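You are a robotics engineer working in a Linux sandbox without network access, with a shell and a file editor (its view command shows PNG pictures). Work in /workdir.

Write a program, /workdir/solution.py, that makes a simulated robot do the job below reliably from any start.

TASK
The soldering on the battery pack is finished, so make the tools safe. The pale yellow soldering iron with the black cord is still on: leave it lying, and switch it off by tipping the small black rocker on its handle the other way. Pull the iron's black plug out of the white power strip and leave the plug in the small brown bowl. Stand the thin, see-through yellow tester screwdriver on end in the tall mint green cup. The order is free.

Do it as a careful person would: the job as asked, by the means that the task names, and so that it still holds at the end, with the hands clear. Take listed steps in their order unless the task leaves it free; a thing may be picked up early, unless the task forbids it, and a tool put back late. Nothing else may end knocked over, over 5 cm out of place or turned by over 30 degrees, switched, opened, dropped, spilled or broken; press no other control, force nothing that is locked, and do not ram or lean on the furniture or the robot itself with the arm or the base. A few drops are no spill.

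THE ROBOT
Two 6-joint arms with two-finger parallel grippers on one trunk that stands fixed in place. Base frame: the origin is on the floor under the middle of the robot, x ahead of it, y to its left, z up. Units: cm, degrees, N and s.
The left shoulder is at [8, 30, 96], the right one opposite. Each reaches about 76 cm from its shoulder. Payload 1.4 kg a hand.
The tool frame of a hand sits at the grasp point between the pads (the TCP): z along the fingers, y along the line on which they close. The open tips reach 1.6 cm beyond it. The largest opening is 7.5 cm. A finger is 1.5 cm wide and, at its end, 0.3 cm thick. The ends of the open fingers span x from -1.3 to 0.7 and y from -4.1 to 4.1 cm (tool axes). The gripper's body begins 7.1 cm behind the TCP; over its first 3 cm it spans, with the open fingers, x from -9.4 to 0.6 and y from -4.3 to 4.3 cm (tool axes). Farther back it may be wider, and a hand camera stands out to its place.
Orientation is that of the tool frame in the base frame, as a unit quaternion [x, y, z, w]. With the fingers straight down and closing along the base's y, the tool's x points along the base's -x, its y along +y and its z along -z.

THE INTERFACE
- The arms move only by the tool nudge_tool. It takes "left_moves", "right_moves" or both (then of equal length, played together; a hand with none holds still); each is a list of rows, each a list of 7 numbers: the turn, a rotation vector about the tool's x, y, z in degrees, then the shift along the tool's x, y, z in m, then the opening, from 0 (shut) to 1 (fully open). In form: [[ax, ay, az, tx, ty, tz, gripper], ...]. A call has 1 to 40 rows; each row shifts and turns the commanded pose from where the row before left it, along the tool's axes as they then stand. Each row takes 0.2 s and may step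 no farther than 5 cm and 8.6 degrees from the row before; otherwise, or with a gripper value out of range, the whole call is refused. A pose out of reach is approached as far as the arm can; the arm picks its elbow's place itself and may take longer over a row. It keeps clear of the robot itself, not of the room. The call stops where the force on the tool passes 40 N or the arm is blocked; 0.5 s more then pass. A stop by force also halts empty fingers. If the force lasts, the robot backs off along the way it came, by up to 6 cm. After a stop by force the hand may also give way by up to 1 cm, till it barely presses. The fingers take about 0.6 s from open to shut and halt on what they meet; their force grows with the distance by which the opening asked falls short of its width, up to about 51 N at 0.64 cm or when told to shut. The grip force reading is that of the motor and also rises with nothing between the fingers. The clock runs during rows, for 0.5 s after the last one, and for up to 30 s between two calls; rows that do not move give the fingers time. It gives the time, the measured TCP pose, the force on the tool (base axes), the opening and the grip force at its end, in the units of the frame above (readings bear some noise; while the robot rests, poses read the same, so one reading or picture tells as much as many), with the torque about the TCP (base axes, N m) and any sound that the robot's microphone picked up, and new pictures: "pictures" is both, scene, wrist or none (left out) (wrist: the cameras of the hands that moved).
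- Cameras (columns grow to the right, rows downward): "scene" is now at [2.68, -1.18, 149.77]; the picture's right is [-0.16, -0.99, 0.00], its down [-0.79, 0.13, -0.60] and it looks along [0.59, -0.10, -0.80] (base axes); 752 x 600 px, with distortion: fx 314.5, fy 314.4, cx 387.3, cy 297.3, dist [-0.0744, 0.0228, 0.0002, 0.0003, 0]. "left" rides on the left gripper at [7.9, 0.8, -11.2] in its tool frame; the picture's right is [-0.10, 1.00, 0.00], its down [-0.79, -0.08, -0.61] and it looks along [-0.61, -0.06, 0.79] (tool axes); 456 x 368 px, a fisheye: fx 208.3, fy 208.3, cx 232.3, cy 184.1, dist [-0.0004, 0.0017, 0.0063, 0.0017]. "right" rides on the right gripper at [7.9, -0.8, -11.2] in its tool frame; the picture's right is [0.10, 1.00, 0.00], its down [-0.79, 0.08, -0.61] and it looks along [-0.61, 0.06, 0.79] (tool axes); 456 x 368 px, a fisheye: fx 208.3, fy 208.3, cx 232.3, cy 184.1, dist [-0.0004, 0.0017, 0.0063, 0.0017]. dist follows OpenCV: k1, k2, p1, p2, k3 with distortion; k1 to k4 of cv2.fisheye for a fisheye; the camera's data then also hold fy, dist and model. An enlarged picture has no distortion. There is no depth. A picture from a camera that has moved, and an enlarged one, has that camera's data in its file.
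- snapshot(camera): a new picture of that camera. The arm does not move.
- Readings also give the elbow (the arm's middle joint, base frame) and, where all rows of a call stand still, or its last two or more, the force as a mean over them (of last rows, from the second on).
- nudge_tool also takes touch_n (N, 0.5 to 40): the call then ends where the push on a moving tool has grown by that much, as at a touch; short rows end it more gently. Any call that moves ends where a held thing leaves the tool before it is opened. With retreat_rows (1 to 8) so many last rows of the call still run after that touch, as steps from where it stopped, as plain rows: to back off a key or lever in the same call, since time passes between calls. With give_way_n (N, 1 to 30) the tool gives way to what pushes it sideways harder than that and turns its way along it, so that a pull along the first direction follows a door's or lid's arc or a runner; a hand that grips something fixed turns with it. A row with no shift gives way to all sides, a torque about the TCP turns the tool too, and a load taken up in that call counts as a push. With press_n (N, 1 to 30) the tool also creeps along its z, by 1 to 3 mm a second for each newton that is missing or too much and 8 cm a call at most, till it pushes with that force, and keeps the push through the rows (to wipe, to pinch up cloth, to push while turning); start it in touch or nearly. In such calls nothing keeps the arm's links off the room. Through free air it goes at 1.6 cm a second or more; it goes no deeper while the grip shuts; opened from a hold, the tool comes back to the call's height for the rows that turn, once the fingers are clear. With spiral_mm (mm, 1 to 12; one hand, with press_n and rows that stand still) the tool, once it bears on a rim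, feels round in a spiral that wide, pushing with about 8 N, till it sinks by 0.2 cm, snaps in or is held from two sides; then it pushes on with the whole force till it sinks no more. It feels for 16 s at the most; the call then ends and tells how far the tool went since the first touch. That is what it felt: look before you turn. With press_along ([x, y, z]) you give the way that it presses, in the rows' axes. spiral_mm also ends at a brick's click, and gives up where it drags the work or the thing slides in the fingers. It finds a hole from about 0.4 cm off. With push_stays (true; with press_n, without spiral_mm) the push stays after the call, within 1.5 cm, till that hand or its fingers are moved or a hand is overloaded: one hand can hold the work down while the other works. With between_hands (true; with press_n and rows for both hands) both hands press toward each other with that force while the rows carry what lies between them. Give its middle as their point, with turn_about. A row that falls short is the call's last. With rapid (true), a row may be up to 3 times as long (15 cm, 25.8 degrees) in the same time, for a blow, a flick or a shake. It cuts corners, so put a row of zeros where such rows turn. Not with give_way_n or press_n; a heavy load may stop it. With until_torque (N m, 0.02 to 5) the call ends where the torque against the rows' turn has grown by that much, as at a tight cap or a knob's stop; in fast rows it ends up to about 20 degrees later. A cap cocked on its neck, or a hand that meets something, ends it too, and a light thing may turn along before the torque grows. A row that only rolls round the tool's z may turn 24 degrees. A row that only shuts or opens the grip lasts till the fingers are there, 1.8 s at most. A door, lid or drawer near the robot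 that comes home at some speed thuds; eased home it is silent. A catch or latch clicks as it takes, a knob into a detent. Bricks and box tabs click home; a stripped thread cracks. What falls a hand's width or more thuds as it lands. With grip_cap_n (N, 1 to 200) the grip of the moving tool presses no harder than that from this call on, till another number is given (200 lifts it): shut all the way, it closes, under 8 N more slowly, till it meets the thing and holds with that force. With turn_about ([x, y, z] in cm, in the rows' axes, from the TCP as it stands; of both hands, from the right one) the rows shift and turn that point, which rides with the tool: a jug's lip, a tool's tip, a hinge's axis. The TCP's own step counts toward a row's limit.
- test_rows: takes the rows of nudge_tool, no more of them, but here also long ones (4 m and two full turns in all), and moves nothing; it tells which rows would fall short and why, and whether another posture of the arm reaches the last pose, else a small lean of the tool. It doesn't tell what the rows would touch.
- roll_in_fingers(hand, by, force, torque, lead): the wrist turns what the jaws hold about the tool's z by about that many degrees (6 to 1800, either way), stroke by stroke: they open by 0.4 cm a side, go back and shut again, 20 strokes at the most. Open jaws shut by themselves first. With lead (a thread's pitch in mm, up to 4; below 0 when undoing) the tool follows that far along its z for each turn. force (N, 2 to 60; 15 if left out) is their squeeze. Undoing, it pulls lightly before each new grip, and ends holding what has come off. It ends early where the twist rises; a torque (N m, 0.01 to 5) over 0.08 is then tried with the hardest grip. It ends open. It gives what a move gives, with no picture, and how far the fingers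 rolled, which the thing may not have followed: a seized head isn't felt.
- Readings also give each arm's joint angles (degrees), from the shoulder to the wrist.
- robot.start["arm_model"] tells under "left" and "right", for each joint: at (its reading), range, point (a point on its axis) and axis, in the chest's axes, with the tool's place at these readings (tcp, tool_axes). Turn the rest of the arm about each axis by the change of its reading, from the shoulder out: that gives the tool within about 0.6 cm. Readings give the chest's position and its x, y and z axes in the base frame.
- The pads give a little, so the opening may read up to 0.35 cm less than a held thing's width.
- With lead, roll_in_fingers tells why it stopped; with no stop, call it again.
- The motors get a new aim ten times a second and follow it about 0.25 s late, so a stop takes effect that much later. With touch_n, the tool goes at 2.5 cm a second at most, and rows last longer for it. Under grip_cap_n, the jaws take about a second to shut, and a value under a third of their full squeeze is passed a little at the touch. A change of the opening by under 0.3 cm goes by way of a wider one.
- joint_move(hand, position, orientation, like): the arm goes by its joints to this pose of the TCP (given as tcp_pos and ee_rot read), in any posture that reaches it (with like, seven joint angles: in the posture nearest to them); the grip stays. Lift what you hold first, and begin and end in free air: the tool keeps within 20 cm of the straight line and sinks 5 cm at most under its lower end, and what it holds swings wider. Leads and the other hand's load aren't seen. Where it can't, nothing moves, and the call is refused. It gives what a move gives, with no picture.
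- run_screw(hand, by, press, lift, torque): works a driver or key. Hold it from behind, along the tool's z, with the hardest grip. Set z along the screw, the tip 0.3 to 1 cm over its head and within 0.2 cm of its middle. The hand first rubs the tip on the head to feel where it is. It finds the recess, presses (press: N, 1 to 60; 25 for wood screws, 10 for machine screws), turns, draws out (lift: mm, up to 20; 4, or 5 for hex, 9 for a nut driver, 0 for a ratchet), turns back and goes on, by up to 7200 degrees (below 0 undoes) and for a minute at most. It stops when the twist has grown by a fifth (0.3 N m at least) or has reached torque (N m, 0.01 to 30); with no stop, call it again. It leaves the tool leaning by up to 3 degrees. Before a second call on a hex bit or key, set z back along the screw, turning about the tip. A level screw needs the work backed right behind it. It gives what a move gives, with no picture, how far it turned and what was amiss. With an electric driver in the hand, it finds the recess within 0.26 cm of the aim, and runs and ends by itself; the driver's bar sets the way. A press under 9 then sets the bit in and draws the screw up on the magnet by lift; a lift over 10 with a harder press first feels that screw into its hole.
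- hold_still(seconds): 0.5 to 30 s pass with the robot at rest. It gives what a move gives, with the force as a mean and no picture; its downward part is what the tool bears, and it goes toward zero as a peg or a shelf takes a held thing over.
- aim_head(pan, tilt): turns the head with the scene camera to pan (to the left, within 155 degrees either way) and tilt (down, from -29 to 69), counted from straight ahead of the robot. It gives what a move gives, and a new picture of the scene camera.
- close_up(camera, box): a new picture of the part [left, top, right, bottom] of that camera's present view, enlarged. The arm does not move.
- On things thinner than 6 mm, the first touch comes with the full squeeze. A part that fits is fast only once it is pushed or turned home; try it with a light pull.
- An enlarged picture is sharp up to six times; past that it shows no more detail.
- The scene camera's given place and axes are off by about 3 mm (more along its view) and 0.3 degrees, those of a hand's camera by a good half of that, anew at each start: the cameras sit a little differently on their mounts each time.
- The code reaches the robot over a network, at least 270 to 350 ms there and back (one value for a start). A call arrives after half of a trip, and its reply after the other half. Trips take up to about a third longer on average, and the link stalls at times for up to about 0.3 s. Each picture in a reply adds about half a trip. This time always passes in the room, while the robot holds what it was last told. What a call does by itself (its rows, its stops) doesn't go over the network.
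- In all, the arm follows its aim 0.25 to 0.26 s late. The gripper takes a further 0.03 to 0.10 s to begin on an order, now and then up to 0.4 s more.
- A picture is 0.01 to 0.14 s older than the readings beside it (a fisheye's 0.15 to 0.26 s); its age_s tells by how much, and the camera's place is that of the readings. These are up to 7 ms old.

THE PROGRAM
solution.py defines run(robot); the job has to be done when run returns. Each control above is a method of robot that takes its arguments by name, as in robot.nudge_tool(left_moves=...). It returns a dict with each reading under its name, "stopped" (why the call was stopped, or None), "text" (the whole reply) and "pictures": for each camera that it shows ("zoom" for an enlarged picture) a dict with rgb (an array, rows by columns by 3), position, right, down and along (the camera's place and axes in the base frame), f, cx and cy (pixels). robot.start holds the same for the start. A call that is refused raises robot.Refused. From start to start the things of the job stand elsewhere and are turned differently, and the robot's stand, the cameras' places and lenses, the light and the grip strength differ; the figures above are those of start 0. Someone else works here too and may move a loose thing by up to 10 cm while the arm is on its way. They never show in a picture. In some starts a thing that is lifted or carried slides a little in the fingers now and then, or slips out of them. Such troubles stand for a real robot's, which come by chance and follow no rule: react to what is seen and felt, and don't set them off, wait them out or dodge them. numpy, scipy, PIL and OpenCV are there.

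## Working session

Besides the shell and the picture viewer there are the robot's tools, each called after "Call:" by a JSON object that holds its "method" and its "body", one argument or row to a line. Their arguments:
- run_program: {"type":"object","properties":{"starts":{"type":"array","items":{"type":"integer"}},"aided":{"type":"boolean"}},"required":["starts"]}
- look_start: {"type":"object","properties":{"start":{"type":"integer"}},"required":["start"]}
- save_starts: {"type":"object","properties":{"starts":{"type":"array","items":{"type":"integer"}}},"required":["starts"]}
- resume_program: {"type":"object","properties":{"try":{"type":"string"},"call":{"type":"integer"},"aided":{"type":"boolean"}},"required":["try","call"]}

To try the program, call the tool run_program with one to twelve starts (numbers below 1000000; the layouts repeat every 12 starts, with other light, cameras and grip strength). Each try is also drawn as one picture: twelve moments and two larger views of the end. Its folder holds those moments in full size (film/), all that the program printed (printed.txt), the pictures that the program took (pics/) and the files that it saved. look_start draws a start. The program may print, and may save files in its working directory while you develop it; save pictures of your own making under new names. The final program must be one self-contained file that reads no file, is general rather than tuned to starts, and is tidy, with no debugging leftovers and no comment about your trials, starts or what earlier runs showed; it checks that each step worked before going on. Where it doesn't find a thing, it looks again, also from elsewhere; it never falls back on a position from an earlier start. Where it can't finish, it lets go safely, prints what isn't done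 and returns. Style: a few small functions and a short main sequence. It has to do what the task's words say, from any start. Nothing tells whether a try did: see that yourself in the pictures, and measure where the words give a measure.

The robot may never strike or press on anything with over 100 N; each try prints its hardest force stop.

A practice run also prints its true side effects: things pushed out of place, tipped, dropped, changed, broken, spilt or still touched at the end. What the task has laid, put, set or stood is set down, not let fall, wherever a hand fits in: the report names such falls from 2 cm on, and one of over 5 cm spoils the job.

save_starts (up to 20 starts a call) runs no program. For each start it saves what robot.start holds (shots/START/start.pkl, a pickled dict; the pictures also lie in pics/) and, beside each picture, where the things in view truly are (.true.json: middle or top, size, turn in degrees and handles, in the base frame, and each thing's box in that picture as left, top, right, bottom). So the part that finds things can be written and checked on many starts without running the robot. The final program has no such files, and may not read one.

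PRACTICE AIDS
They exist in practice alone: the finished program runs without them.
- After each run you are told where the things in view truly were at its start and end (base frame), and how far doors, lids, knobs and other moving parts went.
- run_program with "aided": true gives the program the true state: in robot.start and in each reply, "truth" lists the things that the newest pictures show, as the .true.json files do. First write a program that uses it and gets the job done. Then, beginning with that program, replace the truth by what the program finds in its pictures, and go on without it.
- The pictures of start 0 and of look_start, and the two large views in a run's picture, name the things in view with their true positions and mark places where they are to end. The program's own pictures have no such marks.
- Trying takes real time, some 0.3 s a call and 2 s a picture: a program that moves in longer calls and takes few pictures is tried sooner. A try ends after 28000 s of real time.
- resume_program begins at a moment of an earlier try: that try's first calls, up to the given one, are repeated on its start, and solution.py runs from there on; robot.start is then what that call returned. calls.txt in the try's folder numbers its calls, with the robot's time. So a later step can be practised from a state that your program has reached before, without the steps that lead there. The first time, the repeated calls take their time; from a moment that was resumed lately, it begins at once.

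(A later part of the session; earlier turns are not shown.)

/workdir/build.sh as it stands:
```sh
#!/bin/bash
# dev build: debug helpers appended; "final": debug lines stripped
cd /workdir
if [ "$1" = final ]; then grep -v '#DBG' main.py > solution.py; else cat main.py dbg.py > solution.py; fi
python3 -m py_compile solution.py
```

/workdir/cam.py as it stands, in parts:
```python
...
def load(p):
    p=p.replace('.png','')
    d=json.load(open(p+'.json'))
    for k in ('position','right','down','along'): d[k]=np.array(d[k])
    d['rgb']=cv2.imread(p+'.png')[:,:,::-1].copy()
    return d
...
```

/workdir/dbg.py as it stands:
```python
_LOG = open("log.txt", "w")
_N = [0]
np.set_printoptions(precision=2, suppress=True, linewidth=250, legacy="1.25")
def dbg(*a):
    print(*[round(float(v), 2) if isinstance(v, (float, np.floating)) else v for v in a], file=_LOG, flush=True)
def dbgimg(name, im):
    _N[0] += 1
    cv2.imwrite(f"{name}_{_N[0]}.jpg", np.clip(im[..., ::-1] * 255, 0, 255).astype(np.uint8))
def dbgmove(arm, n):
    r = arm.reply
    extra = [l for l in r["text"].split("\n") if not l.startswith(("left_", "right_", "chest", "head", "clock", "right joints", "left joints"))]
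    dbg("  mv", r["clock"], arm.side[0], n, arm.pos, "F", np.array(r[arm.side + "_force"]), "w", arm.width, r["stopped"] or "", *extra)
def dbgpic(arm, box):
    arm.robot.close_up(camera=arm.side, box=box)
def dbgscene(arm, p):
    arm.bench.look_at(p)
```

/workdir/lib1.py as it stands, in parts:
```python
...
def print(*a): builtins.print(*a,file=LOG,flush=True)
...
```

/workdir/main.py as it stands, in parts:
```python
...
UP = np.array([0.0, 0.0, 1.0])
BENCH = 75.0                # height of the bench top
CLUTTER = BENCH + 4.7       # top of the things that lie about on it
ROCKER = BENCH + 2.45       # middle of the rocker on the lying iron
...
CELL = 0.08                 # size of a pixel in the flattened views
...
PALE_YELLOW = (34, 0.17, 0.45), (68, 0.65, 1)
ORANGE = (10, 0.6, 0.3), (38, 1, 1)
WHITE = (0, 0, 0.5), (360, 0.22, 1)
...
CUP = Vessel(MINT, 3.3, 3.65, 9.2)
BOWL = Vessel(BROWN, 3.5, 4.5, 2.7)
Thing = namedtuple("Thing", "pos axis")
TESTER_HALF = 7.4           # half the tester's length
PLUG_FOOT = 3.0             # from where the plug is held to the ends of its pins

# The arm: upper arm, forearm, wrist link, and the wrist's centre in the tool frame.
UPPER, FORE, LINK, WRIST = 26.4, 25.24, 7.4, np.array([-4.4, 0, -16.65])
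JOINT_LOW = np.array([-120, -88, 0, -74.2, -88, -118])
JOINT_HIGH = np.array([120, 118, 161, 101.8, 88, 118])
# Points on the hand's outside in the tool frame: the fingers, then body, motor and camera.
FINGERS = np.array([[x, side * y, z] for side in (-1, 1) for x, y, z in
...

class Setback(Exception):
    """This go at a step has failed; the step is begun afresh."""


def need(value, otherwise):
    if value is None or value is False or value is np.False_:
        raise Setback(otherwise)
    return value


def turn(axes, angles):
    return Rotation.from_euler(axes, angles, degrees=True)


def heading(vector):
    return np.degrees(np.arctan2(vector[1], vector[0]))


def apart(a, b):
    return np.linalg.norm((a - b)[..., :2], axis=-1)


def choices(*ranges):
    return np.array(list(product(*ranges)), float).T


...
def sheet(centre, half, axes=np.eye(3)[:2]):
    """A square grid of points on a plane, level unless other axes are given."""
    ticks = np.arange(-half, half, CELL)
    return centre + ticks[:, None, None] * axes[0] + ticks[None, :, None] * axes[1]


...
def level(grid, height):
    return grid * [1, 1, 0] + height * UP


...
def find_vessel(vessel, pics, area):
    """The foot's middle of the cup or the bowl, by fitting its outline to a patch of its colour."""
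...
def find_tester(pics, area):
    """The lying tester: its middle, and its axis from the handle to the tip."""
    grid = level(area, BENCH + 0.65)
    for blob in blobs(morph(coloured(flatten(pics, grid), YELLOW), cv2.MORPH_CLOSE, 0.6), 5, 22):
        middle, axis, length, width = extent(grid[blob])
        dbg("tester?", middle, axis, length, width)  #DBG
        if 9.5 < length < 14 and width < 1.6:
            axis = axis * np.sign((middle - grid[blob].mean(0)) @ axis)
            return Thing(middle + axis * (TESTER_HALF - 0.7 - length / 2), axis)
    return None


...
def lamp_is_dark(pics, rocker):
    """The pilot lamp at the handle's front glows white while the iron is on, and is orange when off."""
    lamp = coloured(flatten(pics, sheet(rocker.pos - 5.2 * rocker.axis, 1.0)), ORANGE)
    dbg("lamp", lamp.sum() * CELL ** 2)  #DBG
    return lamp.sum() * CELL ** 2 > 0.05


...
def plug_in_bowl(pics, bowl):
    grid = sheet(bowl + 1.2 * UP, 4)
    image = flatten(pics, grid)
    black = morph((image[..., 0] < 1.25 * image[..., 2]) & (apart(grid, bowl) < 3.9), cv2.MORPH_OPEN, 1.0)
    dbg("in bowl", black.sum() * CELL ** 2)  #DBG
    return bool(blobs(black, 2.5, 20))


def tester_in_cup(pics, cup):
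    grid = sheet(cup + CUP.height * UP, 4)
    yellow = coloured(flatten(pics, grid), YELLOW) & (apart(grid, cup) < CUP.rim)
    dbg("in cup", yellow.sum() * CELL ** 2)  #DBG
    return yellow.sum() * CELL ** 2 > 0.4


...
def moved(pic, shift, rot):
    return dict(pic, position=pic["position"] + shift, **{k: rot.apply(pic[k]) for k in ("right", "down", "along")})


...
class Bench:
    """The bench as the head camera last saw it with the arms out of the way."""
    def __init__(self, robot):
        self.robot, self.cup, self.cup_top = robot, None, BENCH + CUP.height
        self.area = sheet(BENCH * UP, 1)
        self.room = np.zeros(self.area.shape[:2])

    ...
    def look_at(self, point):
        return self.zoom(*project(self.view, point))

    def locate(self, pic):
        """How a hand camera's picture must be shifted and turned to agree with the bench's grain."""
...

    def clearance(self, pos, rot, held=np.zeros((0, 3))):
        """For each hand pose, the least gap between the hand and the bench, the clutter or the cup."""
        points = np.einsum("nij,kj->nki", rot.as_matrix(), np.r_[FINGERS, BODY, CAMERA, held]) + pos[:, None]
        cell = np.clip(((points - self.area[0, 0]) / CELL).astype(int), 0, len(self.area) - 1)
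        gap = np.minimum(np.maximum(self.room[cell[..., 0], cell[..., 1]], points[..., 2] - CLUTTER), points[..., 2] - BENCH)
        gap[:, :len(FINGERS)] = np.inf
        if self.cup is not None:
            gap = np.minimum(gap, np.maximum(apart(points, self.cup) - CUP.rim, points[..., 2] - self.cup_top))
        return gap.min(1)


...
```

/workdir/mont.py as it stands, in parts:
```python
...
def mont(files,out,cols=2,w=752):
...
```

View /workdir/pics/a.png

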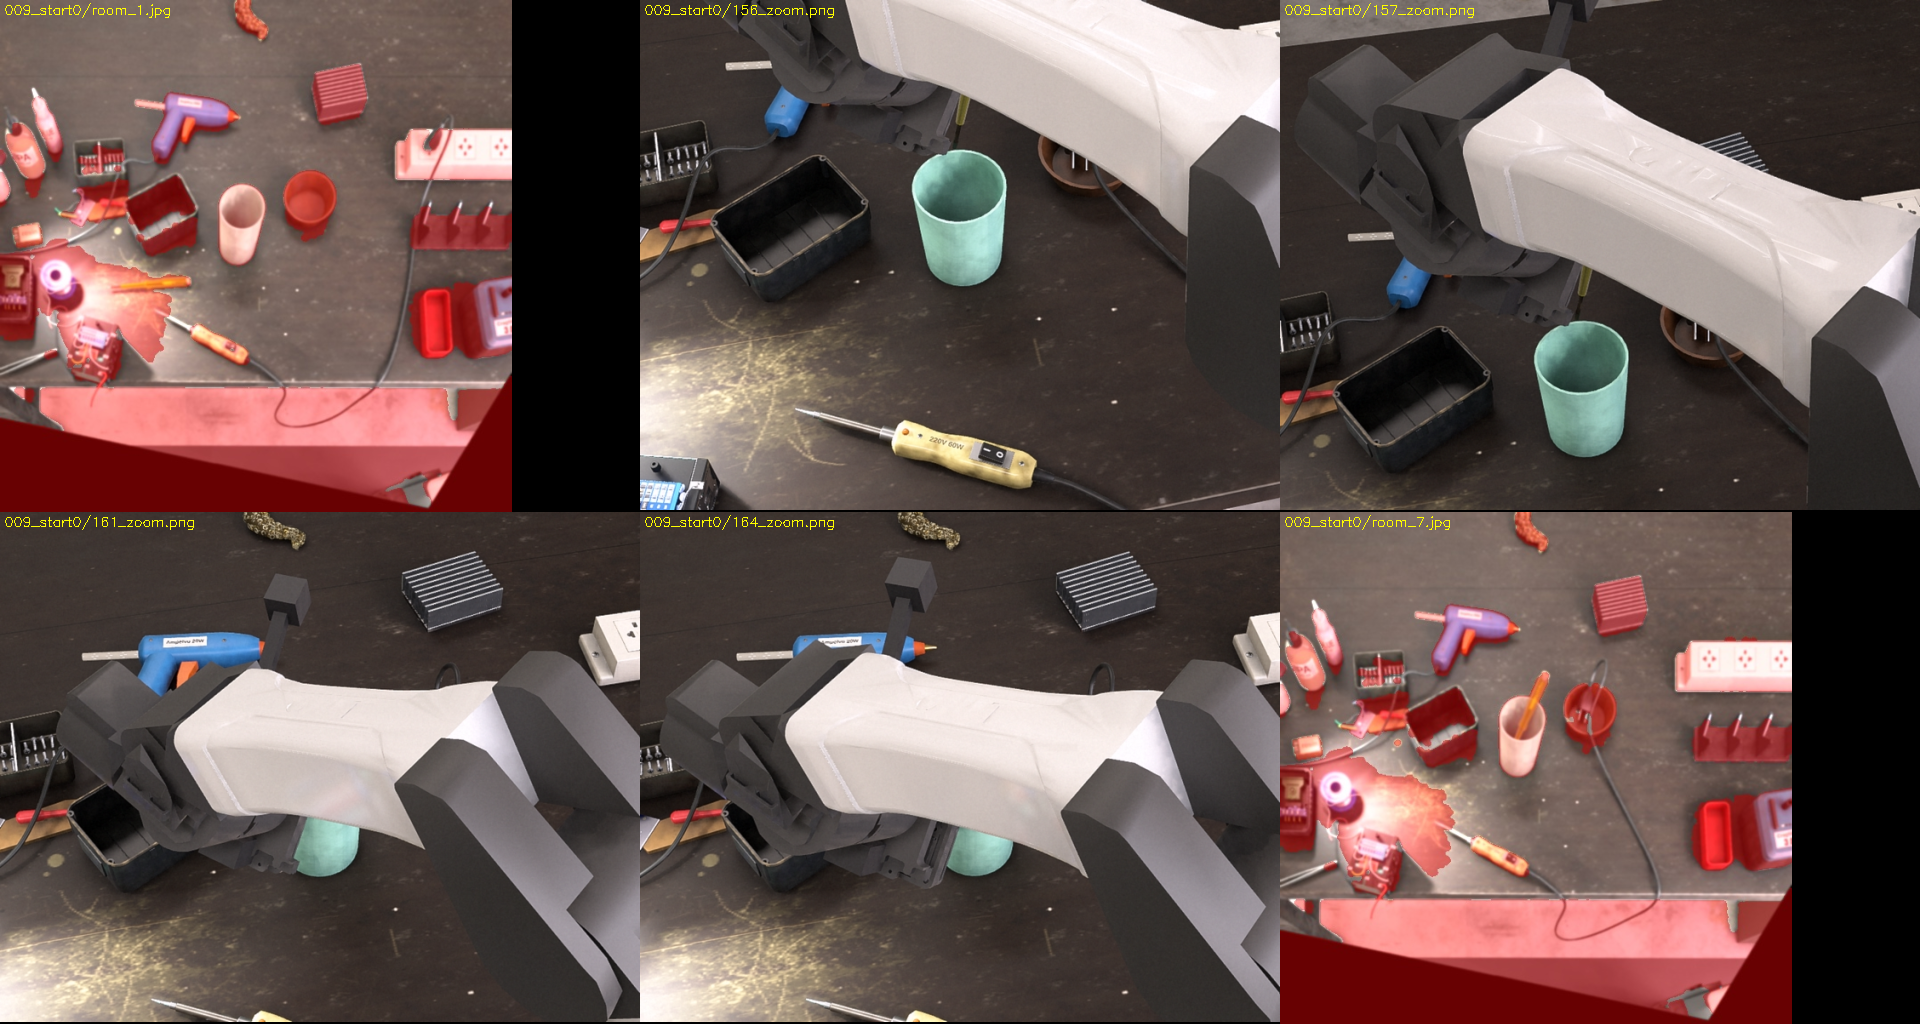

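```bash
cd /workdir; cp main.py main_v1.py; python3 - <<'E'
s=open('main.py').read()
# constants
a=s.index("# Points on the hand's outside"); b=s.index("class Setback")
s=s[:a]+'''FOLDED = np.array([5, 75, 85, 0])
# Points on the hand's outside in the tool frame: the shut fingers, then body, motor and camera.
FINGERS = np.array([[x, side * y, z] for side in (-1, 1) for x, y, z in
                    [(0.55, 0.3, 1.6), (-0.6, 0.3, 1.6), (-1.4, 0.4, 0.9), (-2.3, 0.5, 0), (-3.4, 0.7, -1.1),
                     (-4.5, 1, -2.2), (-5.6, 1.4, -3.3), (0.6, 0.6, 0), (0.6, 1.2, -2), (0.6, 2, -4)]])
BODY = np.array([*product((-9.8, -7, -4.4, -2, 0.6), (-5, -2.5, 0, 2.5, 5), (-5.6, -8.3)),
                 *product((-7.5, -4.4, -1.3), (-3, 0, 3), (-12, -16, -20)),
                 *product((1.5, 3.5, 5.5), (0,), (-11.8,)),
                 *product((6.8, 9.8), (-1.9, 0, 1.9), (-11.8,)),
                 *product((8.3,), (-1.9, 0, 1.9), (-10.3, -13.3))])


'''+s[b:]
s=s.replace('''TESTER_HALF = 7.4           # half the tester's length
PLUG_FOOT = 3.0             # from where the plug is held to the ends of its pins
''','''Rod = namedtuple("Rod", "foot axis length")     # a held thing in the tool frame; its axis points to its foot
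TESTER, PLUG = 14.8, 5.7                        # lengths
''')
s=s.replace("TESTER_HALF - 0.7 - length / 2","TESTER / 2 - 0.7 - length / 2")
s=s.replace("sheet(rocker.pos - 5.2 * rocker.axis, 1.0)","sheet(rocker.pos - 6.4 * rocker.axis, 0.9)")
s=s.replace("ORANGE = (10, 0.6, 0.3), (38, 1, 1)","ORANGE = (10, 0.58, 0.4), (37, 1, 1)")
a=s.index("    def clearance(self")
s=s[:a]+'''    def clearance(self, points, clutter):
        """Each point's gap to the bench, to the walls of the cup and the bowl, and to clutter of this height."""
        cell = np.clip(((points - self.area[0, 0]) / CELL).astype(int), 0, len(self.area) - 1)
        height = points[..., 2] - BENCH
        gap = np.minimum(np.maximum(self.room[cell[..., 0], cell[..., 1]], height - clutter), height + 1)
        for vessel, centre in self.vessels.items():
            wall = np.interp(height, [0, vessel.height], [vessel.foot, vessel.rim])
            gap = np.minimum(gap, np.hypot(apart(points, centre) - wall, np.maximum(height - vessel.height, 0)) - 0.3)
        return gap


# ---------------------------------------------------------------- the arms

class Arm:
    """One arm, moved by poses as they truly are: its readings plus their measured error."""

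    def __init__(self, robot, side, bench):
        self.robot, self.side, self.bench, self.reply = robot, side, bench, robot.start
        self.base = np.array([6.0, 30.0 if side == "left" else -30.0, 96.0])
        self.shift_error, self.turn_error = np.zeros(3), Rotation.identity()
        self.aim, self.opening, self.held, self.parked = (self.pos, self.rot), 1.0, None, False

    @property
    def pos(self):
        return self.reply[self.side + "_tcp_pos"] + self.shift_error

    @property
    def rot(self):
        return self.turn_error * Rotation.from_quat(self.reply[self.side + "_ee_rot"])

    @property
    def width(self):
        return self.reply[self.side + "_gripper_width"]

    @property
    def angles(self):
        return self.joints(self.pos, self.rot)[0][0]

    def joints(self, pos, rot):
        """Joint angles for hand poses, and how many degrees each pose keeps from the arm's limits."""
        rot = self.turn_error.inv() * rot
        x, y, z = np.atleast_2d(pos - self.shift_error + rot.apply(WRIST) - self.base).T
        yaw = np.arctan2(y, x)
        pitch, swing, roll = (Rotation.from_euler("z", -yaw[:, None]) * rot).as_euler("YXZ").T
        out, z = np.hypot(x, y) - 2 - LINK * np.sin(pitch), z - LINK * np.cos(pitch)
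        elbow = np.arccos(np.clip((out ** 2 + z ** 2 - UPPER ** 2 - FORE ** 2) / (2 * UPPER * FORE), -1, 1))
        shoulder = np.arctan2(out, z) - np.arctan2(FORE * np.sin(elbow), UPPER + FORE * np.cos(elbow))
        angles = np.degrees(np.c_[yaw, shoulder, elbow, pitch % (2 * np.pi) - shoulder - elbow, swing, roll])
        spare = np.minimum(angles - JOINT_LOW, JOINT_HIGH - angles).min(1)
        return angles, np.minimum(spare, 6 * (UPPER + FORE - np.hypot(out, z)))

    def poses(self, angles):
        pitches, links = np.radians(np.cumsum(angles[:, 1:4], 1)), [UPPER, FORE, LINK]
        wrist = np.c_[2 + np.sin(pitches) @ links, np.zeros(len(angles)), np.cos(pitches) @ links]
        yaw = turn("z", angles[:, :1])
        rot = yaw * turn("YXZ", np.c_[angles[:, 1:4].sum(1), angles[:, 4:]])
        return self.base + yaw.apply(wrist) - rot.apply(WRIST) + self.shift_error, self.turn_error * rot

    def gap(self, points, pos, rot, clutter):
        """For each hand pose, the least clearance of these points of the tool frame."""
        return self.bench.clearance(np.einsum("nij,kj->nki", rot.as_matrix(), points) + pos[:, None], clutter).min(1)

    def rate(self, pos, rot, lift, opening):
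        """How safe hand poses are, up to 2: in reach, also when lifted, and clear of everything."""
        spare = np.minimum(self.joints(pos, rot)[1], self.joints(pos + lift * UP, rot)[1]) / 4
        return np.min([spare, self.gap(BODY, pos, rot, CLUTTER), 2 * self.gap(fingers(opening), pos, rot, -9)], 0).clip(max=2)

    def send(self, steps):
        """Play rows of turns and shifts; False if the arm was stopped or fell short."""
        rows = [[*map(float, step), self.opening] for step in steps]
        for first in range(0, len(rows), 40):
            self.reply = self.robot.nudge_tool(**{self.side + "_moves": rows[first:first + 40]})
            dbgmove(self, len(rows))  #DBG
            if self.reply["stopped"] or "out of reach" in self.reply["text"]:
                self.aim = self.pos - self.shift_error, self.turn_error.inv() * self.rot
                return False
        return True

    def follow(self, pos, rot, pace, keep):
        """Go along a dense path from the present pose, at up to `pace` cm a row.

        The soft arm trails its aim; `keep` tells how much of the aim's lead is left at the end.
        """
        pos, rot, left = pos - self.shift_error, self.turn_error.inv() * rot, np.linspace(1, keep, len(pos))[:, None]
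        pos = pos + left * (self.aim[0] - pos[0])
        rot = Rotation.from_rotvec(left * (self.aim[1] * rot[0].inv()).as_rotvec()) * rot
        turns = np.degrees((rot[:-1].inv() * rot[1:]).magnitude())
        way = np.r_[0, np.cumsum(np.maximum(np.linalg.norm(np.diff(pos, axis=0), axis=1), turns / 1.8))]
        ease = (1 - np.cos(np.linspace(0, np.pi, int(1.6 * way[-1] / pace) + 3))) / 2
        stops = np.minimum(np.searchsorted(way, ease * way[-1]), len(way) - 1)
        pos, rot = pos[stops], rot[stops]
        self.aim, self.parked = (pos[-1], rot[-1]), False
        free = self.send(np.c_[(rot[:-1].inv() * rot[1:]).as_rotvec(degrees=True), rot[:-1].inv().apply(np.diff(pos, axis=0)) / 100])
        if self.held and self.width < 0.2:
            self.held = None
            raise Setback("it slipped out of the fingers")
        return free

    def line(self, pos, rot=None, pace=1.5, keep=1):
        part = np.linspace(0, 1, 300)[:, None]
        change = np.zeros(3) if rot is None else (self.rot.inv() * rot).as_rotvec()
        return self.follow(self.pos + part * (pos - self.pos), self.rot * Rotation.from_rotvec(part * change), pace, keep)

    def descend(self, pos, rot, heights, within):
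        """Come down on a pose by way of these heights, and make up for what the soft joints leave short."""
        for i, height in enumerate([*heights, *heights[-1:] * 4]):
            goal = pos + min(height, max(self.pos[2] - pos[2], 0)) * UP
            if i >= len(heights) and np.linalg.norm(self.pos - goal) < within:
                return
            need(self.line(goal, rot), "the hand was stopped")

    def swing(self, goal):
        """Go to these joint angles, with the shoulder raised on the way as far as is needed to pass."""
        start, part, paths = self.angles, np.linspace(0, 1, 400), []
        held = [self.held.foot - self.held.axis * d for d in np.arange(0, self.held.length, 2)] if self.held else []
        for rise in (0, 4, 8, 12, 17, 23, 30):
            angles = start + (goal - start) * np.interp(part, [rise / 200, 1 - rise / 200], [0, 1])[:, None]
            angles[:, 1] -= np.interp(part, [0, 0.25, 0.75, 1], [0, rise, rise, 0])
            pos, rot = self.poses(angles)
            gap = self.gap(np.array([*fingers(self.width), *BODY, *held]), pos, rot, self.bench.tallest)
            wanted = np.minimum(np.minimum(gap[0] + apart(pos, pos[0]), gap[-1] + apart(pos, pos[-1])), 3.5)
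            paths.append((min((gap - wanted).min(), -0.4) - rise / 1000, rise, pos, rot))
        score, rise, pos, rot = max(paths, key=lambda path: path[0])
        dbg("swing", start, goal, rise, score)  #DBG
        need(self.follow(pos, rot, 2.6 if self.held else 3.8, keep=0), "the arm was stopped on its way")

    def travel(self, pos, rot):
        goal = self.joints(pos, rot)[0][0]
        if self.parked:
            self.swing(np.r_[goal[0], FOLDED, goal[5]])
        self.swing(goal)

    def park(self):
        """Rise, fold the arm and turn it out of the head camera's view."""
        if not self.parked:
            if self.pos[2] < BENCH + 12:
                self.line(self.pos + (BENCH + 13 - self.pos[2]) * UP, keep=0)
            if self.angles[1] > 15:
                self.swing(np.r_[self.angles[0], FOLDED, self.angles[5]])
            self.swing(np.r_[45 if self.side == "left" else -70, FOLDED, 0])
            self.parked = True

    def grip(self, width):
        self.held, self.opening = None, width / 7.5
        self.send(np.zeros((5, 6)))

    def look(self):
        """A picture from the hand, with its true place; the readings' error is measured by it."""
        pic = self.robot.close_up(camera=self.side, box=[100, 0, 360, 208])["pictures"]["zoom"]
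        lever = self.pos - self.shift_error - pic["position"]
        pic = moved(pic, self.shift_error + lever - self.turn_error.apply(lever), self.turn_error)
        found = self.bench.locate(pic)
        if found is not None:
            lever = self.pos - pic["position"]
            self.shift_error = self.shift_error + found[0] + found[1].apply(lever) - lever
            self.turn_error = found[1] * self.turn_error
            pic = moved(pic, *found)
        dbg("look", self.side, found is not None, self.shift_error, self.turn_error.as_rotvec(degrees=True))  #DBG
        return pic


def fingers(opening):
    return FINGERS + np.sign(FINGERS) * [0, opening / 2, 0]


class Workplace:
    def __init__(self, robot):
        self.bench = Bench(robot)
        self.arms = [Arm(robot, side, self.bench) for side in ("right", "left")]

    def find(self, finder, name):
        """Look for a thing with the head, turning it to the sides if need be."""
        for pan in (-12, 15, -40):
            if pan != -12:
                self.bench.survey(pan)
            found = finder(self.bench.pics, self.bench.area)
            dbg("FOUND", name, found)  #DBG
            if found is not None:
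                return found
        raise Setback(f"the {name} is not to be seen")

    def survey(self):
        for arm in self.arms:
            arm.park()
        self.bench.survey(-12)
        for vessel in (CUP, BOWL):
            centre = find_vessel(vessel, self.bench.pics, self.bench.area)
            if centre is not None:
                self.bench.vessels[vessel] = centre

    def carrier(self):
        return next((arm for arm in self.arms if arm.held), None)


def best(arm, pos, rot, lift, opening, cost):
    """The safest of these hand poses, their cost counted in."""
    safety = arm.rate(pos, rot, lift, opening)
    i = np.argmax(safety - cost - 5 * (safety < 0.3))
    dbg("best", arm.side, pos[i], heading(rot[i].apply(UP)), np.degrees(np.arccos(-rot[i].apply(UP)[2])), arm.joints(pos[i], rot[i])[0][0], safety[i], cost[i])  #DBG
    need(safety[i] > 0, "there is no safe way for the hand")
    return pos[i], rot[i]


def pointing(headings, tilts):
    """Hand orientations: the fingers lean from straight down by the tilt, toward the heading."""
    return turn("ZY", np.c_[headings, 180 - tilts])


def recheck(arm, finder, near):
    """Look at a thing again from close by, as it may have been moved in the meantime."""
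    area = sheet(near, 18)
    found = finder([arm.look()], area)
    found = finder([arm.bench.look_at(near)], area) if found is None else found
    dbg("RECHECK", found)  #DBG
    return need(found, "it is no longer where it was")


def standing(rod, centre, leans, offset):
    """Hand poses that put a rod's foot on a vessel's floor, off the middle by more the more it leans."""
    spin, lean, toward = choices(range(0, 360, 10), leans, range(0, 360, 30))
    tipped = turn("ZYZ", np.c_[toward, lean, -toward])
    rot = tipped * turn("z", spin[:, None]) * Rotation.align_vectors([-UP], [rod.axis])[0]
    foot = centre + 0.5 * UP - tipped.apply(UP) * [offset, offset, 0]
    return foot - rot.apply(rod.foot), rot, lean


# ---------------------------------------------------------------- the steps

def switch_off(place):
    rocker = place.find(find_rocker, "iron")
    if lamp_is_dark(place.bench.pics, rocker):
        return True
    arm = place.arms[0]
    side, twist, tilt = choices((-90, 90), range(-30, 31, 10), (0, 10, 20))

    def plan(rocker):
        rot = pointing(heading(rocker.axis) + side + twist, tilt)
        touch = rocker.pos + 0.55 * rocker.axis + 0.15 * UP
        return best(arm, touch - rot.apply(1.6 * UP), rot, 7, 0, abs(twist) / 40 + tilt / 20)

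    arm.grip(0)
    pos, rot = plan(rocker)
    arm.travel(pos + 7 * UP, rot)
    seen = recheck(arm, find_rocker, rocker.pos)
    need(apart(seen.pos, rocker.pos) < 2, "the iron was moved")
    arm.descend(pos, rot, [2.5], 0.5)
    pos, rot = plan(recheck(arm, find_rocker, rocker.pos))
    arm.descend(pos, rot, [1.3, 0.7], 0.12)
    for _ in range(6):
        need(arm.line(level(pos, max(arm.pos[2] - 0.45, pos[2] - 0.7)), pace=0.4), "the hand was stopped")
        if "click" in arm.reply["text"]:
            break
    dbgpic(arm, [180, 110, 280, 190])  #DBG
    return False


def pull_plug(place):
    plug = place.find(find_plug, "plug")
    arm = place.arms[0]
    bearing, tilt = choices(range(-90, 91, 3), range(20, 66, 2))

    def plan():
        rot = pointing(bearing, tilt)
        askew = abs((bearing - heading(plug.axis) + 45) % 90 - 45)
        return best(arm, plug.pos - rot.apply(0.4 * UP), rot, 9, 5, askew / 20 + tilt / 200)

    arm.grip(5)
    pos, rot = plan()
    arm.travel(pos + 8 * UP, rot)
    arm.look()
    arm.descend(*plan(), [5], 0.6)
    arm.look()
    pos, rot = plan()
    arm.descend(pos, rot, [2.5, 1, 0], 0.3)
    arm.grip(0)
    dbgpic(arm, [160, 100, 300, 212])  #DBG
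    need(1.2 < arm.width < 3, "the fingers missed the plug")
    arm.held = Rod(arm.rot.inv().apply(plug.pos - 3 * UP - arm.pos), arm.rot.inv().apply(-UP), PLUG)
    arm.line(arm.pos + 9 * UP, pace=0.8)
    need(arm.pos[2] > pos[2] + 2.5, "the plug did not come out")
    return arm


def unplug(place):
    bowl = place.find(find_bowl, "bowl")
    if not place.carrier() and plug_in_bowl(place.bench.pics, bowl):
        return True
    arm = place.carrier() or pull_plug(place)

    def plan(bowl):
        pos, rot, lean = standing(arm.held, bowl, (0, 15, 25, 35, 45), 3.8)
        across = np.abs(rot.apply([0, 1, 0])[:, 2])
        return best(arm, pos, rot, 8, arm.width + 1.2, across / 2 - lean / 40)

    pos, rot = plan(bowl)
    arm.travel(pos + 8 * UP, rot)
    seen = recheck(arm, find_bowl, bowl)
    need(apart(seen, bowl) < 1.5, "the bowl was moved")
    arm.descend(pos, rot, [3.5, 1.2, 0], 0.4)
    dbgpic(arm, [130, 70, 330, 230])  #DBG
    arm.grip(arm.width + 1.4)
    dbgpic(arm, [130, 70, 330, 230])  #DBG
    return False


def take_tester(place, cup):
    tester = place.find(find_tester, "tester")

    def plan(tester, arms):
        options = []
        twist, bank = choices((-10, 0, 10), (-12, -6, 0, 6, 12))
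        for arm, end, facing, tilt in product(arms, (1, -1), (0, 180), range(-10, 41, 5)):
            axis = end * tester.axis
            rot = turn("ZXY", np.c_[heading(axis) + twist, bank, np.full(len(bank), 180 - tilt)]) * turn("z", facing)
            way = turn("yz", [tilt - 180, facing]).apply([1, 0, 0])
            depth = 1.6 + 0.55 * (abs(np.sin(np.radians(tilt))) - 1) / np.cos(np.radians(tilt))
            pos = tester.pos - 4.5 * axis - rot.apply(depth * UP)
            score = arm.rate(pos, rot, 7, 3.2) - abs(twist) / 40 - abs(bank) / 30
            i = np.argmax(score)
            if score[i] > -0.5:
                rod = Rod(depth * UP + (4.5 + TESTER / 2) * way, way, TESTER)
                p, r, lean = standing(rod, cup, (0, 8, 16, 24), 4)
                total = min(score[i], np.max(arm.rate(p, r, 12, 3.2) - lean / 30))
                options.append((total - 0.5 * (end < 0) - 0.3 * (facing != 0) - 0.3 * (arm.side == "left"), arm, pos[i], rot[i], rod, (end, facing, tilt, twist[i], bank[i])))
        options.sort(key=lambda o: -o[0])
        dbg("grasps", [(round(o[0], 2), o[1].side, *map(float, o[-1])) for o in options[:4]])  #DBG
        need(bool(options), "there is no safe way to take the tester")
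        return options[0][1:5]

    arm, pos, rot, rod = plan(tester, place.arms)
    arm.grip(3.2)
    arm.travel(pos + 7 * UP, rot)
    seen = recheck(arm, find_tester, tester.pos)
    need(apart(seen.pos, tester.pos) < 2, "the tester was moved")
    arm.descend(pos, rot, [3], 0.5)
    arm.look()
    arm.descend(pos, rot, [1.5, 0.6, 0], 0.2)
    arm.grip(0)
    dbgpic(arm, [130, 70, 330, 230])  #DBG
    need(0.3 < arm.width < 1.9, "the fingers missed the tester")
    arm.held = rod
    arm.line(arm.pos + 7 * UP, keep=0)
    dbgpic(arm, [130, 70, 330, 230])  #DBG
    return arm


def stow_tester(place):
    cup = place.find(find_cup, "cup")
    if not place.carrier() and tester_in_cup(place.bench.pics, cup):
        return True
    arm = place.carrier() or take_tester(place, cup)
    pos, rot, lean = standing(arm.held, cup, (0, 8, 16, 24), 4)
    pos, rot = best(arm, pos, rot, 12, 3.2, lean / 30)
    over = pos + 11 * UP + (cup - pos - rot.apply(arm.held.foot)) * [1, 1, 0]
    arm.travel(over + UP, rot)
    seen = recheck(arm, find_cup, cup)
    dbgpic(arm, [130, 70, 330, 230])  #DBG
    need(apart(seen, cup) < 1.2, "the cup was moved")
    arm.descend(over, rot, [0], 0.7)
    arm.descend(pos, rot, [3, 1, 0], 0.4)
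    dbgpic(arm, [130, 70, 330, 230])  #DBG
    arm.grip(3.6)
    arm.line(arm.pos - arm.rot.apply(5 * UP) + 2 * UP)
    dbgpic(arm, [130, 70, 330, 230])  #DBG
    place.bench.tallest = TESTER
    return False


def run(robot):
    place = Workplace(robot)
    place.survey()
    for step in (switch_off, unplug, stow_tester):
        for attempt in range(5):
            dbg("==== STEP", step.__name__, attempt)  #DBG
            try:
                if step(place):
                    break
            except Setback as setback:
                print(f"{step.__name__}: {setback}")
                dbg("SETBACK", setback)  #DBG
                for arm in place.arms:
                    if not arm.held and not arm.parked and arm.width > 0.2:
                        arm.grip(arm.width + 1.5)
            try:
                place.survey()
            except Setback as setback:
                print(f"{step.__name__}: {setback}")
                place.survey()
        else:
            print("Not done:", step.__name__)
'''
s=s.replace('''        self.robot, self.cup, self.cup_top = robot, None, BENCH + CUP.height
''','''        self.robot, self.vessels, self.tallest = robot, {}, 7.5
''')
s=s.replace("CLUTTER = BENCH + 4.7       # top of the things that lie about on it","CLUTTER = 4.7               # height of the things that lie about on it")
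open('main.py','w').write(s)
E
./build.sh
```

```text
(no output)
```

Call:
{"method": "run_program", "body": {
  "starts": [1,6]
}}

```text
start 1: the program ran to its end; ended at 218 s after 92 calls; force stops 0; side effects: none; picture: runs/010_start1/film.png
truly, at the start (base frame, cm): iron switch middle [30.5, -6.4, 77.3], turned to 12.0 degrees (shut -12.0, open 12.0); iron plug middle [64.5, -40.5, 79.6], turned -90.0 degrees; brown scrap bowl middle [57.7, -29.6, 76.4], turned -137.0 degrees; neon mains tester middle [41.3, 9.4, 75.7], turned -81.0 degrees; mint pen cup middle [46.7, -10.6, 79.6], turned 135.0 degrees; work lamp head middle [51.2, 29.3, 91.9], turned to -0.0 degrees (shut -35.0, open 35.0); grey power lead middle [35.9, 24.1, 77.9]; white balance wire middle [27.2, 16.5, 79.7]; steel tweezers middle [28.7, 30.1, 75.4], turned -69.0 degrees; tweezers leg middle [28.7, 28.7, 75.4], turned to -0.0 degrees (shut 0.0, open 5.0); red power lead middle [22.5, 16.2, 79.0]; bare battery pack middle [29.7, 17.4, 77.3], turned -106.0 degrees; battery case lid middle [40.2, 32.2, 76.5], turned 88.0 degrees; solder spool middle [42.5, 24.0, 76.3], turned -90.0 degrees; glue gun cord middle [39.8, 35.2, 75.1]; direct socket middle [41.4, 48.2, 80.5], turned -88.0 degrees
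truly, at the end (base frame, cm): iron switch middle [30.4, -6.5, 77.3], turned to -12.0 degrees (shut -12.0, open 12.0); iron plug middle [58.9, -29.8, 76.7], turned -10.0 degrees; brown scrap bowl middle [57.7, -29.6, 76.4], turned -137.0 degrees; neon mains tester middle [46.4, -11.6, 81.8], turned -101.0 degrees; mint pen cup middle [46.7, -10.6, 79.6], turned 135.0 degrees; test bulb middle [47.1, 55.4, 87.6], turned -88.0 degrees; black spare knob middle [36.6, 51.6, 78.5], turned to -0.0 degrees (shut -135.0, open 135.0); grey spare knob middle [36.6, 49.0, 78.5], turned to -0.0 degrees (shut -135.0, open 135.0); bulb-limited socket middle [41.2, 54.7, 80.5], turned -88.0 degrees; direct socket middle [41.4, 48.2, 80.5], turned -88.0 degrees; mains test box middle [43.4, 52.2, 79.6], turned -88.0 degrees; finished battery pack middle [35.0, -52.0, 78.6], turned -80.0 degrees; finished battery pack middle [38.0, -65.0, 78.6], turned -104.0 degrees; 5 volt power module middle [58.5, 54.7, 90.2], turned -90.0 degrees; glue gun plug middle [43.4, 38.7, 75.8], turned -98.0 degrees; glue gun cord middle [39.8, 35.2, 75.1]
truly, parts that move: iron switch turns from -12 (shut) to 12 (open) degrees: 12 at the start, -12 to 12 on the way, -12 at the end; work lamp head turns from -35 (shut) to 35 (open) degrees: -0 at the start, -0 to -0 on the way, -0 at the end; tweezers leg turns from 0 (shut) to 5 (open) degrees: -0 at the start, -0 to -0 on the way, -0 at the end; black spare knob turns from -135 (shut) to 135 (open) degrees: -0 at the start, -0 to -0 on the way, -0 at the end; grey spare knob turns from -135 (shut) to 135 (open) degrees: -0 at the start, -0 to -0 on the way, -0 at the end; power strip switch turns from -12 (shut) to 12 (open) degrees: 12 at the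 start, 12 to 12 on the way, 12 at the end; glue gun trigger turns from 0 (shut) to 20 (open) degrees: -0 at the start, -0 to -0 on the way, -0 at the end

start 6: the program ran to its end; ended at 212 s after 122 calls; force stops 0; side effects: none; picture: runs/010_start6/film.png
truly, at the start (base frame, cm): iron switch middle [40.5, -11.4, 77.3], turned to 12.0 degrees (shut -12.0, open 12.0); iron plug middle [74.5, -45.5, 79.6], turned -90.0 degrees; brown scrap bowl middle [74.0, -36.5, 76.4], turned 86.0 degrees; neon mains tester middle [53.3, 5.5, 75.7], turned -84.0 degrees; mint pen cup middle [61.6, -22.5, 79.6], turned 85.0 degrees; tweezers leg middle [38.7, 23.7, 75.4], turned to -0.0 degrees (shut 0.0, open 5.0); steel tweezers middle [38.7, 25.1, 75.4], turned -69.0 degrees; red power lead middle [32.5, 11.2, 79.0]; grey power lead middle [45.9, 19.1, 77.9]; bare battery pack middle [39.7, 12.4, 77.3], turned -106.0 degrees; grey spare knob middle [46.6, 44.0, 78.5], turned to -0.0 degrees (shut -135.0, open 135.0); work lamp head middle [61.2, 24.3, 91.9], turned to -0.0 degrees (shut -35.0, open 35.0); direct socket middle [51.4, 43.2, 80.5], turned -88.0 degrees; black spare knob middle [46.6, 46.6, 78.5], turned to -0.0 degrees (shut -135.0, open 135.0); battery case lid middle [50.2, 27.2, 76.5], turned 88.0 degrees; glue gun cord middle [49.8, 30.2, 75.1]
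truly, at the end (base frame, cm): iron switch middle [40.4, -11.4, 77.3], turned to 12.0 degrees (shut -12.0, open 12.0); iron plug middle [74.1, -36.7, 78.2], turned -63.0 degrees; brown scrap bowl middle [74.0, -36.5, 76.4], turned 86.0 degrees; neon mains tester middle [62.6, -22.9, 81.8], turned -12.0 degrees; mint pen cup middle [61.7, -22.5, 79.6], turned 85.0 degrees; black spare knob middle [46.6, 46.6, 78.5], turned to -0.0 degrees (shut -135.0, open 135.0); grey spare knob middle [46.6, 44.0, 78.5], turned to -0.0 degrees (shut -135.0, open 135.0); bulb-limited socket middle [51.2, 49.7, 80.5], turned -88.0 degrees; test bulb middle [57.1, 50.4, 87.6], turned -88.0 degrees; direct socket middle [51.4, 43.2, 80.5], turned -88.0 degrees; finished battery pack middle [45.0, -57.0, 78.6], turned -80.0 degrees; mains test box middle [53.4, 47.2, 79.6], turned -88.0 degrees; red half case middle [45.0, -47.8, 76.0], turned -87.0 degrees; finished battery pack middle [48.0, -70.0, 78.6], turned -104.0 degrees; tweezers leg middle [38.7, 23.7, 75.4], turned to -0.0 degrees (shut 0.0, open 5.0); steel tweezers middle [38.7, 25.1, 75.4], turned -69.0 degrees
truly, parts that move: iron switch turns from -12 (shut) to 12 (open) degrees: 12 at the start, 12 to 12 on the way, 12 at the end; tweezers leg turns from 0 (shut) to 5 (open) degrees: -0 at the start, -0 to -0 on the way, -0 at the end; grey spare knob turns from -135 (shut) to 135 (open) degrees: -0 at the start, -0 to -0 on the way, -0 at the end; work lamp head turns from -35 (shut) to 35 (open) degrees: -0 at the start, -0 to -0 on the way, -0 at the end; black spare knob turns from -135 (shut) to 135 (open) degrees: -0 at the start, -0 to -0 on the way, -0 at the end; test box switch turns from -12 (shut) to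 12 (open) degrees: 12 at the start, 12 to 12 on the way, 12 at the end; power strip switch turns from -12 (shut) to 12 (open) degrees: 12 at the start, 12 to 12 on the way, 12 at the end; glue gun trigger turns from 0 (shut) to 20 (open) degrees: -0 at the start, -0 to -0 on the way, -0 at the end
switch_off: the iron is not to be seen
switch_off: the iron is not to be seen
```

```bash
cd /workdir; cut -c1-170 runs/010_start6/log.txt | grep -v '^vessel\|strip?\|tester?\|grain' | head -120
```

```text
swing [  6.55   1.63  77.02 101.08  -0.31   6.78] [-70   5  75  85   0   0] 0 -0.4
  mv 4.4 r 18 [ 16.67 -58.91 102.3 ] F [-0.2  3.5 -1.9] w 7.51 
swing [ -0.29   4.83  73.61 102.13   0.23   0.28] [45  5 75 85  0  0] 0 -0.4
  mv 7.9 l 13 [ 27.85  51.86 102.32] F [-1.1 -2.2 -1.4] w 7.51 
==== STEP switch_off 0
iron? [40.46 -9.47 77.45] [ 0.47  0.88 -0.  ] 10.09 2.78 0.48
FOUND iron None
iron? [57.24 43.   77.45] [ 1.    0.05 -0.  ] 14.0 2.4 0.77
iron? [40.36 -9.46 77.45] [ 0.47  0.88 -0.  ] 10.03 2.78 0.49
iron? [46.28 55.73 77.45] [ 0.87 -0.5  -0.  ] 7.53 5.27 0.0
iron? [54.75 49.33 77.45] [0.9  0.43 0.  ] 6.91 3.18 0.93
FOUND iron None
iron? [40.49 -9.55 77.45] [ 0.47  0.88 -0.  ] 10.07 2.83 0.46
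FOUND iron None
SETBACK the iron is not to be seen
==== STEP switch_off 1
iron? [40.44 -9.5  77.45] [ 0.47  0.88 -0.  ] 10.03 2.8 0.47
FOUND iron None
iron? [57.23 43.03 77.45] [ 1.    0.07 -0.  ] 14.03 2.4 0.75
iron? [46.14 56.21 77.45] [-0.48  0.88 -0.  ] 8.12 5.33 0.0
iron? [40.36 -9.45 77.45] [ 0.47  0.88 -0.  ] 10.03 2.79 0.49
iron? [54.75 49.28 77.45] [0.9  0.44 0.  ] 6.94 3.19 0.92
FOUND iron None
iron? [40.5  -9.56 77.45] [ 0.48  0.88 -0.  ] 10.06 2.79 0.46
FOUND iron None
SETBACK the iron is not to be seen
==== STEP switch_off 2
iron? [40.43 -9.5  77.45] [ 0.47  0.88 -0.  ] 10.01 2.79 0.47
FOUND iron None
iron? [57.29 43.01 77.45] [ 1.    0.06 -0.  ] 13.97 2.46 0.75
iron? [49.41 56.49 77.45] [ 0.88  0.47 -0.  ] 12.07 5.99 0.58
iron? [40.34 -9.44 77.45] [ 0.47  0.88 -0.  ] 10.05 2.81 0.5
FOUND iron Thing(pos=array([ 39.72, -11.42,  77.45]), axis=array([-0.47, -0.88,  0.  ]))
lamp 0.07
==== STEP unplug 0
FOUND bowl None
FOUND bowl None
FOUND bowl [ 73.88 -36.63  75.  ]
in bowl 0.0
FOUND plug Thing(pos=array([ 74.53, -45.79,  79.7 ]), axis=array([ 0., -1.,  0.]))
  mv 67.4 r 5 [ 16.63 -59.1  102.37] F [0.5 0.6 0.2] w 4.99 
best right [ 74.21 -45.63  79.89] -27.0 62.0 [-9.85 74.21 34.27 10.62 15.09  8.24] 2.0 1.66
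swing [-69.89   4.91  74.95  85.37   0.04  -0.11] [-9.85  5.   75.   85.    0.    8.24] 0 -0.4
  mv 71.6 r 16 [ 36.75 -34.86 102.19] F [-3.1 -0.3 -2.4] w 4.99 
swing [-10.07   4.9   75.42  84.74   0.08   8.03] [-9.85 66.98 30.15 21.96 15.09  8.24] 0 -0.4
  mv 76.3 r 19 [ 73.99 -45.61  88.36] F [-9.4  1.8  1.7] w 4.99 
look right False [0. 0. 0.] [0. 0. 0.]
best right [ 74.21 -45.63  79.89] -27.0 62.0 [-9.85 74.21 34.27 10.62 15.09  8.24] 2.0 1.66
  mv 79.2 r 5 [ 74.52 -45.71  85.47] F [ 1.  -0.4  2.1] w 4.99 
  mv 80.5 r 2 [ 74.08 -45.68  84.05] F [ 4.2 -0.7  0.8] w 4.99 
look right False [0. 0. 0.] [0. 0. 0.]
best right [ 74.21 -45.63  79.89] -27.0 62.0 [-9.85 74.21 34.27 10.62 15.09  8.24] 2.0 1.66
  mv 82.6 r 3 [ 74.17 -45.69  82.72] F [-4.4  0.   1.2] w 4.99 
  mv 84.1 r 3 [ 74.41 -45.71  81.28] F [-1.7  0.2  2.1] w 4.99 
  mv 85.6 r 3 [ 74.35 -45.58  80.44] F [-16.    2.1   4.6] w 4.99 
  mv 86.8 r 2 [ 74.43 -45.7   80.46] F [-3.3  0.9  3.3] w 4.99 
  mv 88.1 r 2 [ 74.55 -45.7   80.36] F [-15.9   2.9   6.3] w 4.99 
  mv 89.5 r 2 [ 74.59 -45.72  80.34] F [-10.5   1.9   5. ] w 4.99 
  mv 90.8 r 2 [ 74.63 -45.63  80.36] F [ 3.8 -1.6  3.3] w 4.99 
  mv 93.0 r 5 [ 74.64 -45.53  80.34] F [-6.7  1.4  3.1] w 2.58 
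  mv 98.4 r 20 [ 72.6  -45.1   84.03] F [-0.9 -0.6 -2.6] w 2.58  heard: pop
best right [ 73.79 -36.4   78.96] 2.28 54.43 [ -5.83  71.49  36.81  17.55  -6.59 -18.58] 1.56 -0.28
swing [-9.77 67.8  33.38 23.5  14.6   8.41] [ -5.83  64.9   31.33  29.61  -6.59 -18.58] 8 -0.41
  mv 103.4 r 20 [ 73.69 -36.62  87.44] F [-5.3 -0.4  1. ] w 2.58 
look right False [0. 0. 0.] [0. 0. 0.]
RECHECK [ 73.93 -36.65  75.  ]
  mv 107.0 r 7 [ 73.84 -36.42  82.75] F [1.1 0.3 1.8] w 2.55 
  mv 108.8 r 4 [ 73.9  -36.42  80.16] F [ 7.4 -0.3  0. ] w 2.55 
  mv 110.3 r 3 [ 73.81 -36.26  79.12] F [-0.4 -0.6  1.7] w 2.55 
  mv 112.6 r 5 [ 73.77 -36.27  78.93] F [-6.1  0.3  1.3] w 3.97 
  mv 116.4 r 12 [ 73.55 -36.26  86.34] F [-1.1 -0.4 -3.3] w 3.97 
swing [ -5.75  65.7   30.28  31.23  -6.7  -18.74] [ -5.75   5.    75.    85.     0.   -18.74] 0 -0.4
  mv 121.0 r 18 [ 37.43 -34.53 102.29] F [ 4.3 -2.   3.4] w 3.97 
swing [ -5.7    5.64  74.5   84.72  -0.12 -18.88] [-70   5  75  85   0   0] 0 -0.4
  mv 126.1 r 21 [ 16.75 -59.34 102.31] F [0.6 0.  0.1] w 3.97 
==== STEP unplug 1
FOUND bowl [ 73.8  -36.61  75.  ]
in bowl 6.2
==== STEP stow_tester 0
FOUND cup [ 61.28 -22.54  75.  ]
in cup 0.0
FOUND tester Thing(pos=array([53.05,  5.49, 75.65]), axis=array([-0.1 ,  0.99, -0.  ]))
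grasps [(1.51, 'right', 1.0, 0.0, 35.0, 0.0, -6.0), (1.4, 'right', 1.0, 0.0, 40.0, -10.0, 0.0), (1.38, 'right', 1.0, 0.0, 30.0, 0.0, -6.0), (1.24, 'right', 1.0, 180.0, 15
  mv 137.8 r 5 [ 16.73 -59.34 102.31] F [ 0.5 -1.9  0.8] w 3.16 
swing [-69.77   5.49  74.45  85.32   0.21  -0.18] [ 27.51   5.    75.    85.     0.   -64.87] 0 -0.4
  mv 146.5 r 39 [ 37.59 -18.22 102.81] F [ 2.3  0.7 -0.3] w 3.16 
swing [ 27.14   4.97  75.32  84.96  -0.18 -64.87] [ 27.51  59.4   36.68  64.23 -30.09 -64.87] 0 -0.4
  mv 150.6 r 15 [53.24 -0.05 84.22] F [-6.9 -3.8  2.1] w 3.16 
look right True [ 0.23  0.02 -0.3 ] [-0.63 -0.9   3.08]
RECHECK Thing(pos=array([53.05,  5.52, 75.65]), axis=array([-0.1 ,  0.99,  0.  ]))
  mv 154.2 r 6 [53.9   0.55 80.13] F [0.6 0.2 2.1] w 3.16 
  mv 155.4 r 2 [53.26  0.19 78.95] F [ 0.7 -0.4 -0.2] w 3.16 
look right True [ 0.2   0.05 -0.39] [-0.71 -0.84  3.14]
  mv 157.8 r 2 [53.28  0.31 78.53] F [-7.6 -4.5  2.3] w 3.16 
  mv 159.2 r 3 [53.65  0.34 77.75] F [-2.  -0.5  2.2] w 3.16 
  mv 160.7 r 3 [53.59  0.4  76.76] F [-0.2 -0.6  1.6] w 3.16 
  mv 162.7 r 5 [53.64  0.41 76.67] F [1.5 0.3 1.5] w 1.42 
  mv 166.1 r 10 [53.23  0.2  82.3 ] F [-0.6  0.1 -2.9] w 1.42 
best right [ 60.59 -21.71  88.15] -50.0 55.0 [  25.22   56.04   54.4    54.29   52.38 -109.29] 2.0 0.0
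swing [ 27.5   58.41  41.06  60.15 -30.11 -60.8 ] [  25.22   50.36   37.16   77.21   52.38 -109.29] 12 -0.41
  mv 175.6 r 41 [ 60.39 -21.41 100.39] F [-5.7 -3.3 -1.9] w 1.42 
  mv 176.8 r 41 [ 60.39 -21.42 100.4 ] F [-5.9 -3.5 -0.9] w 1.42 
look right True [ 0.97 -1.19 -3.31] [-1.38  1.32  4.2 ]
RECHECK [ 61.33 -22.54  75.  ]
  mv 180.9 r 4 [ 60.68 -22.1   99.13] F [-6.7 -5.5 -2.3] w 1.42 
  mv 183.8 r 10 [ 60.69 -21.83  91.44] F [ 0.2 -1.   0.8] w 1.42 
  mv 185.5 r 4 [ 60.61 -21.73  89.02] F [-2.6 -2.6  1.4] w 1.42 
  mv 186.8 r 2 [ 60.67 -21.67  88.39] F [ 1.1 -0.1  2.4] w 1.42 
  mv 189.3 r 5 [ 60.66 -21.67  88.35] F [ 0.1 -0.7  1. ] w 3.62 
  mv 191.8 r 8 [ 57.81 -18.58  91.62] F [-0.8 -3.  -3.2] w 3.62 
swing [ 31.78  52.54  45.79  75.75  54.19 -96.91] [ 31.78   5.    75.    85.     0.   -96.91] 8 -0.41
  mv 196.4 r 16 [ 39.76 -16.04 100.69] F [-1.3 -1.3 -0.6] w 3.62 
swing [ 31.75   4.17  75.23  84.63   0.02 -96.93] [-70   5  75  85   0   0] 0 -0.4
  mv 205.4 r 48 [ 20.49 -59.42  99.03] F [ 1.5 -0.5  1.5] w 3.62 
  mv 207.9 r 48 [ 17.61 -60.54  99.02] F [ 0.1  1.7 -0.5] w 3.62 
==== STEP stow_tester 1
FOUND cup [ 61.44 -22.57  75.  ]
in cup 6.97
```

```bash
cd /workdir; D=runs/010_start6; grep -n 'grain\|vessel 2.7' $D/log.txt | cut -c1-150| head -40; cat > w.py <<'E'
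import sys,glob,json,mont
# montage of hand pictures of a run
D=sys.argv[1]; fs=sorted(glob.glob(D+'/pics/*_zoom.png'))
out=[f for f in fs if json.load(open(f[:-4]+'.json'))['position'][2]<140]
a,b=(int(sys.argv[2]),int(sys.argv[3])) if len(sys.argv)>3 else (0,99)
print(len(out)); mont.mont(out[a:b],'pics/a.png',5,380)
E
python3 w.py $D; ls $D/pics/*scene.png | wc -l
```

```text
6:vessel 2.7 [[0.93, 73.81, -36.62]]
19:vessel 2.7 [[0.93, 73.82, -36.63]]
32:vessel 2.7 [[0.91, 73.74, -36.64]]
42:vessel 2.7 [[0.63, 41.17, 46.6], [0.38, 63.92, 9.95]]
44:vessel 2.7 [[0.63, 41.17, 46.58], [0.38, 63.91, 9.9]]
46:vessel 2.7 [[0.93, 73.88, -36.63], [0.65, 50.83, -72.88]]
57:  grain 5 55 101
62:  grain 40 15 143
77:  grain 40 16 133
79:vessel 2.7 [[0.71, 74.85, -36.25]]
80:vessel 2.7 [[0.93, 73.93, -36.65]]
92:vessel 2.7 [[0.92, 73.8, -36.61]]
94:vessel 2.7 [[0.92, 73.8, -36.61]]
109:  grain 5 213 252
116:  grain 5 149 158
127:  grain 5 59 148
144:vessel 2.7 [[0.92, 73.8, -36.61]]
14
13
```

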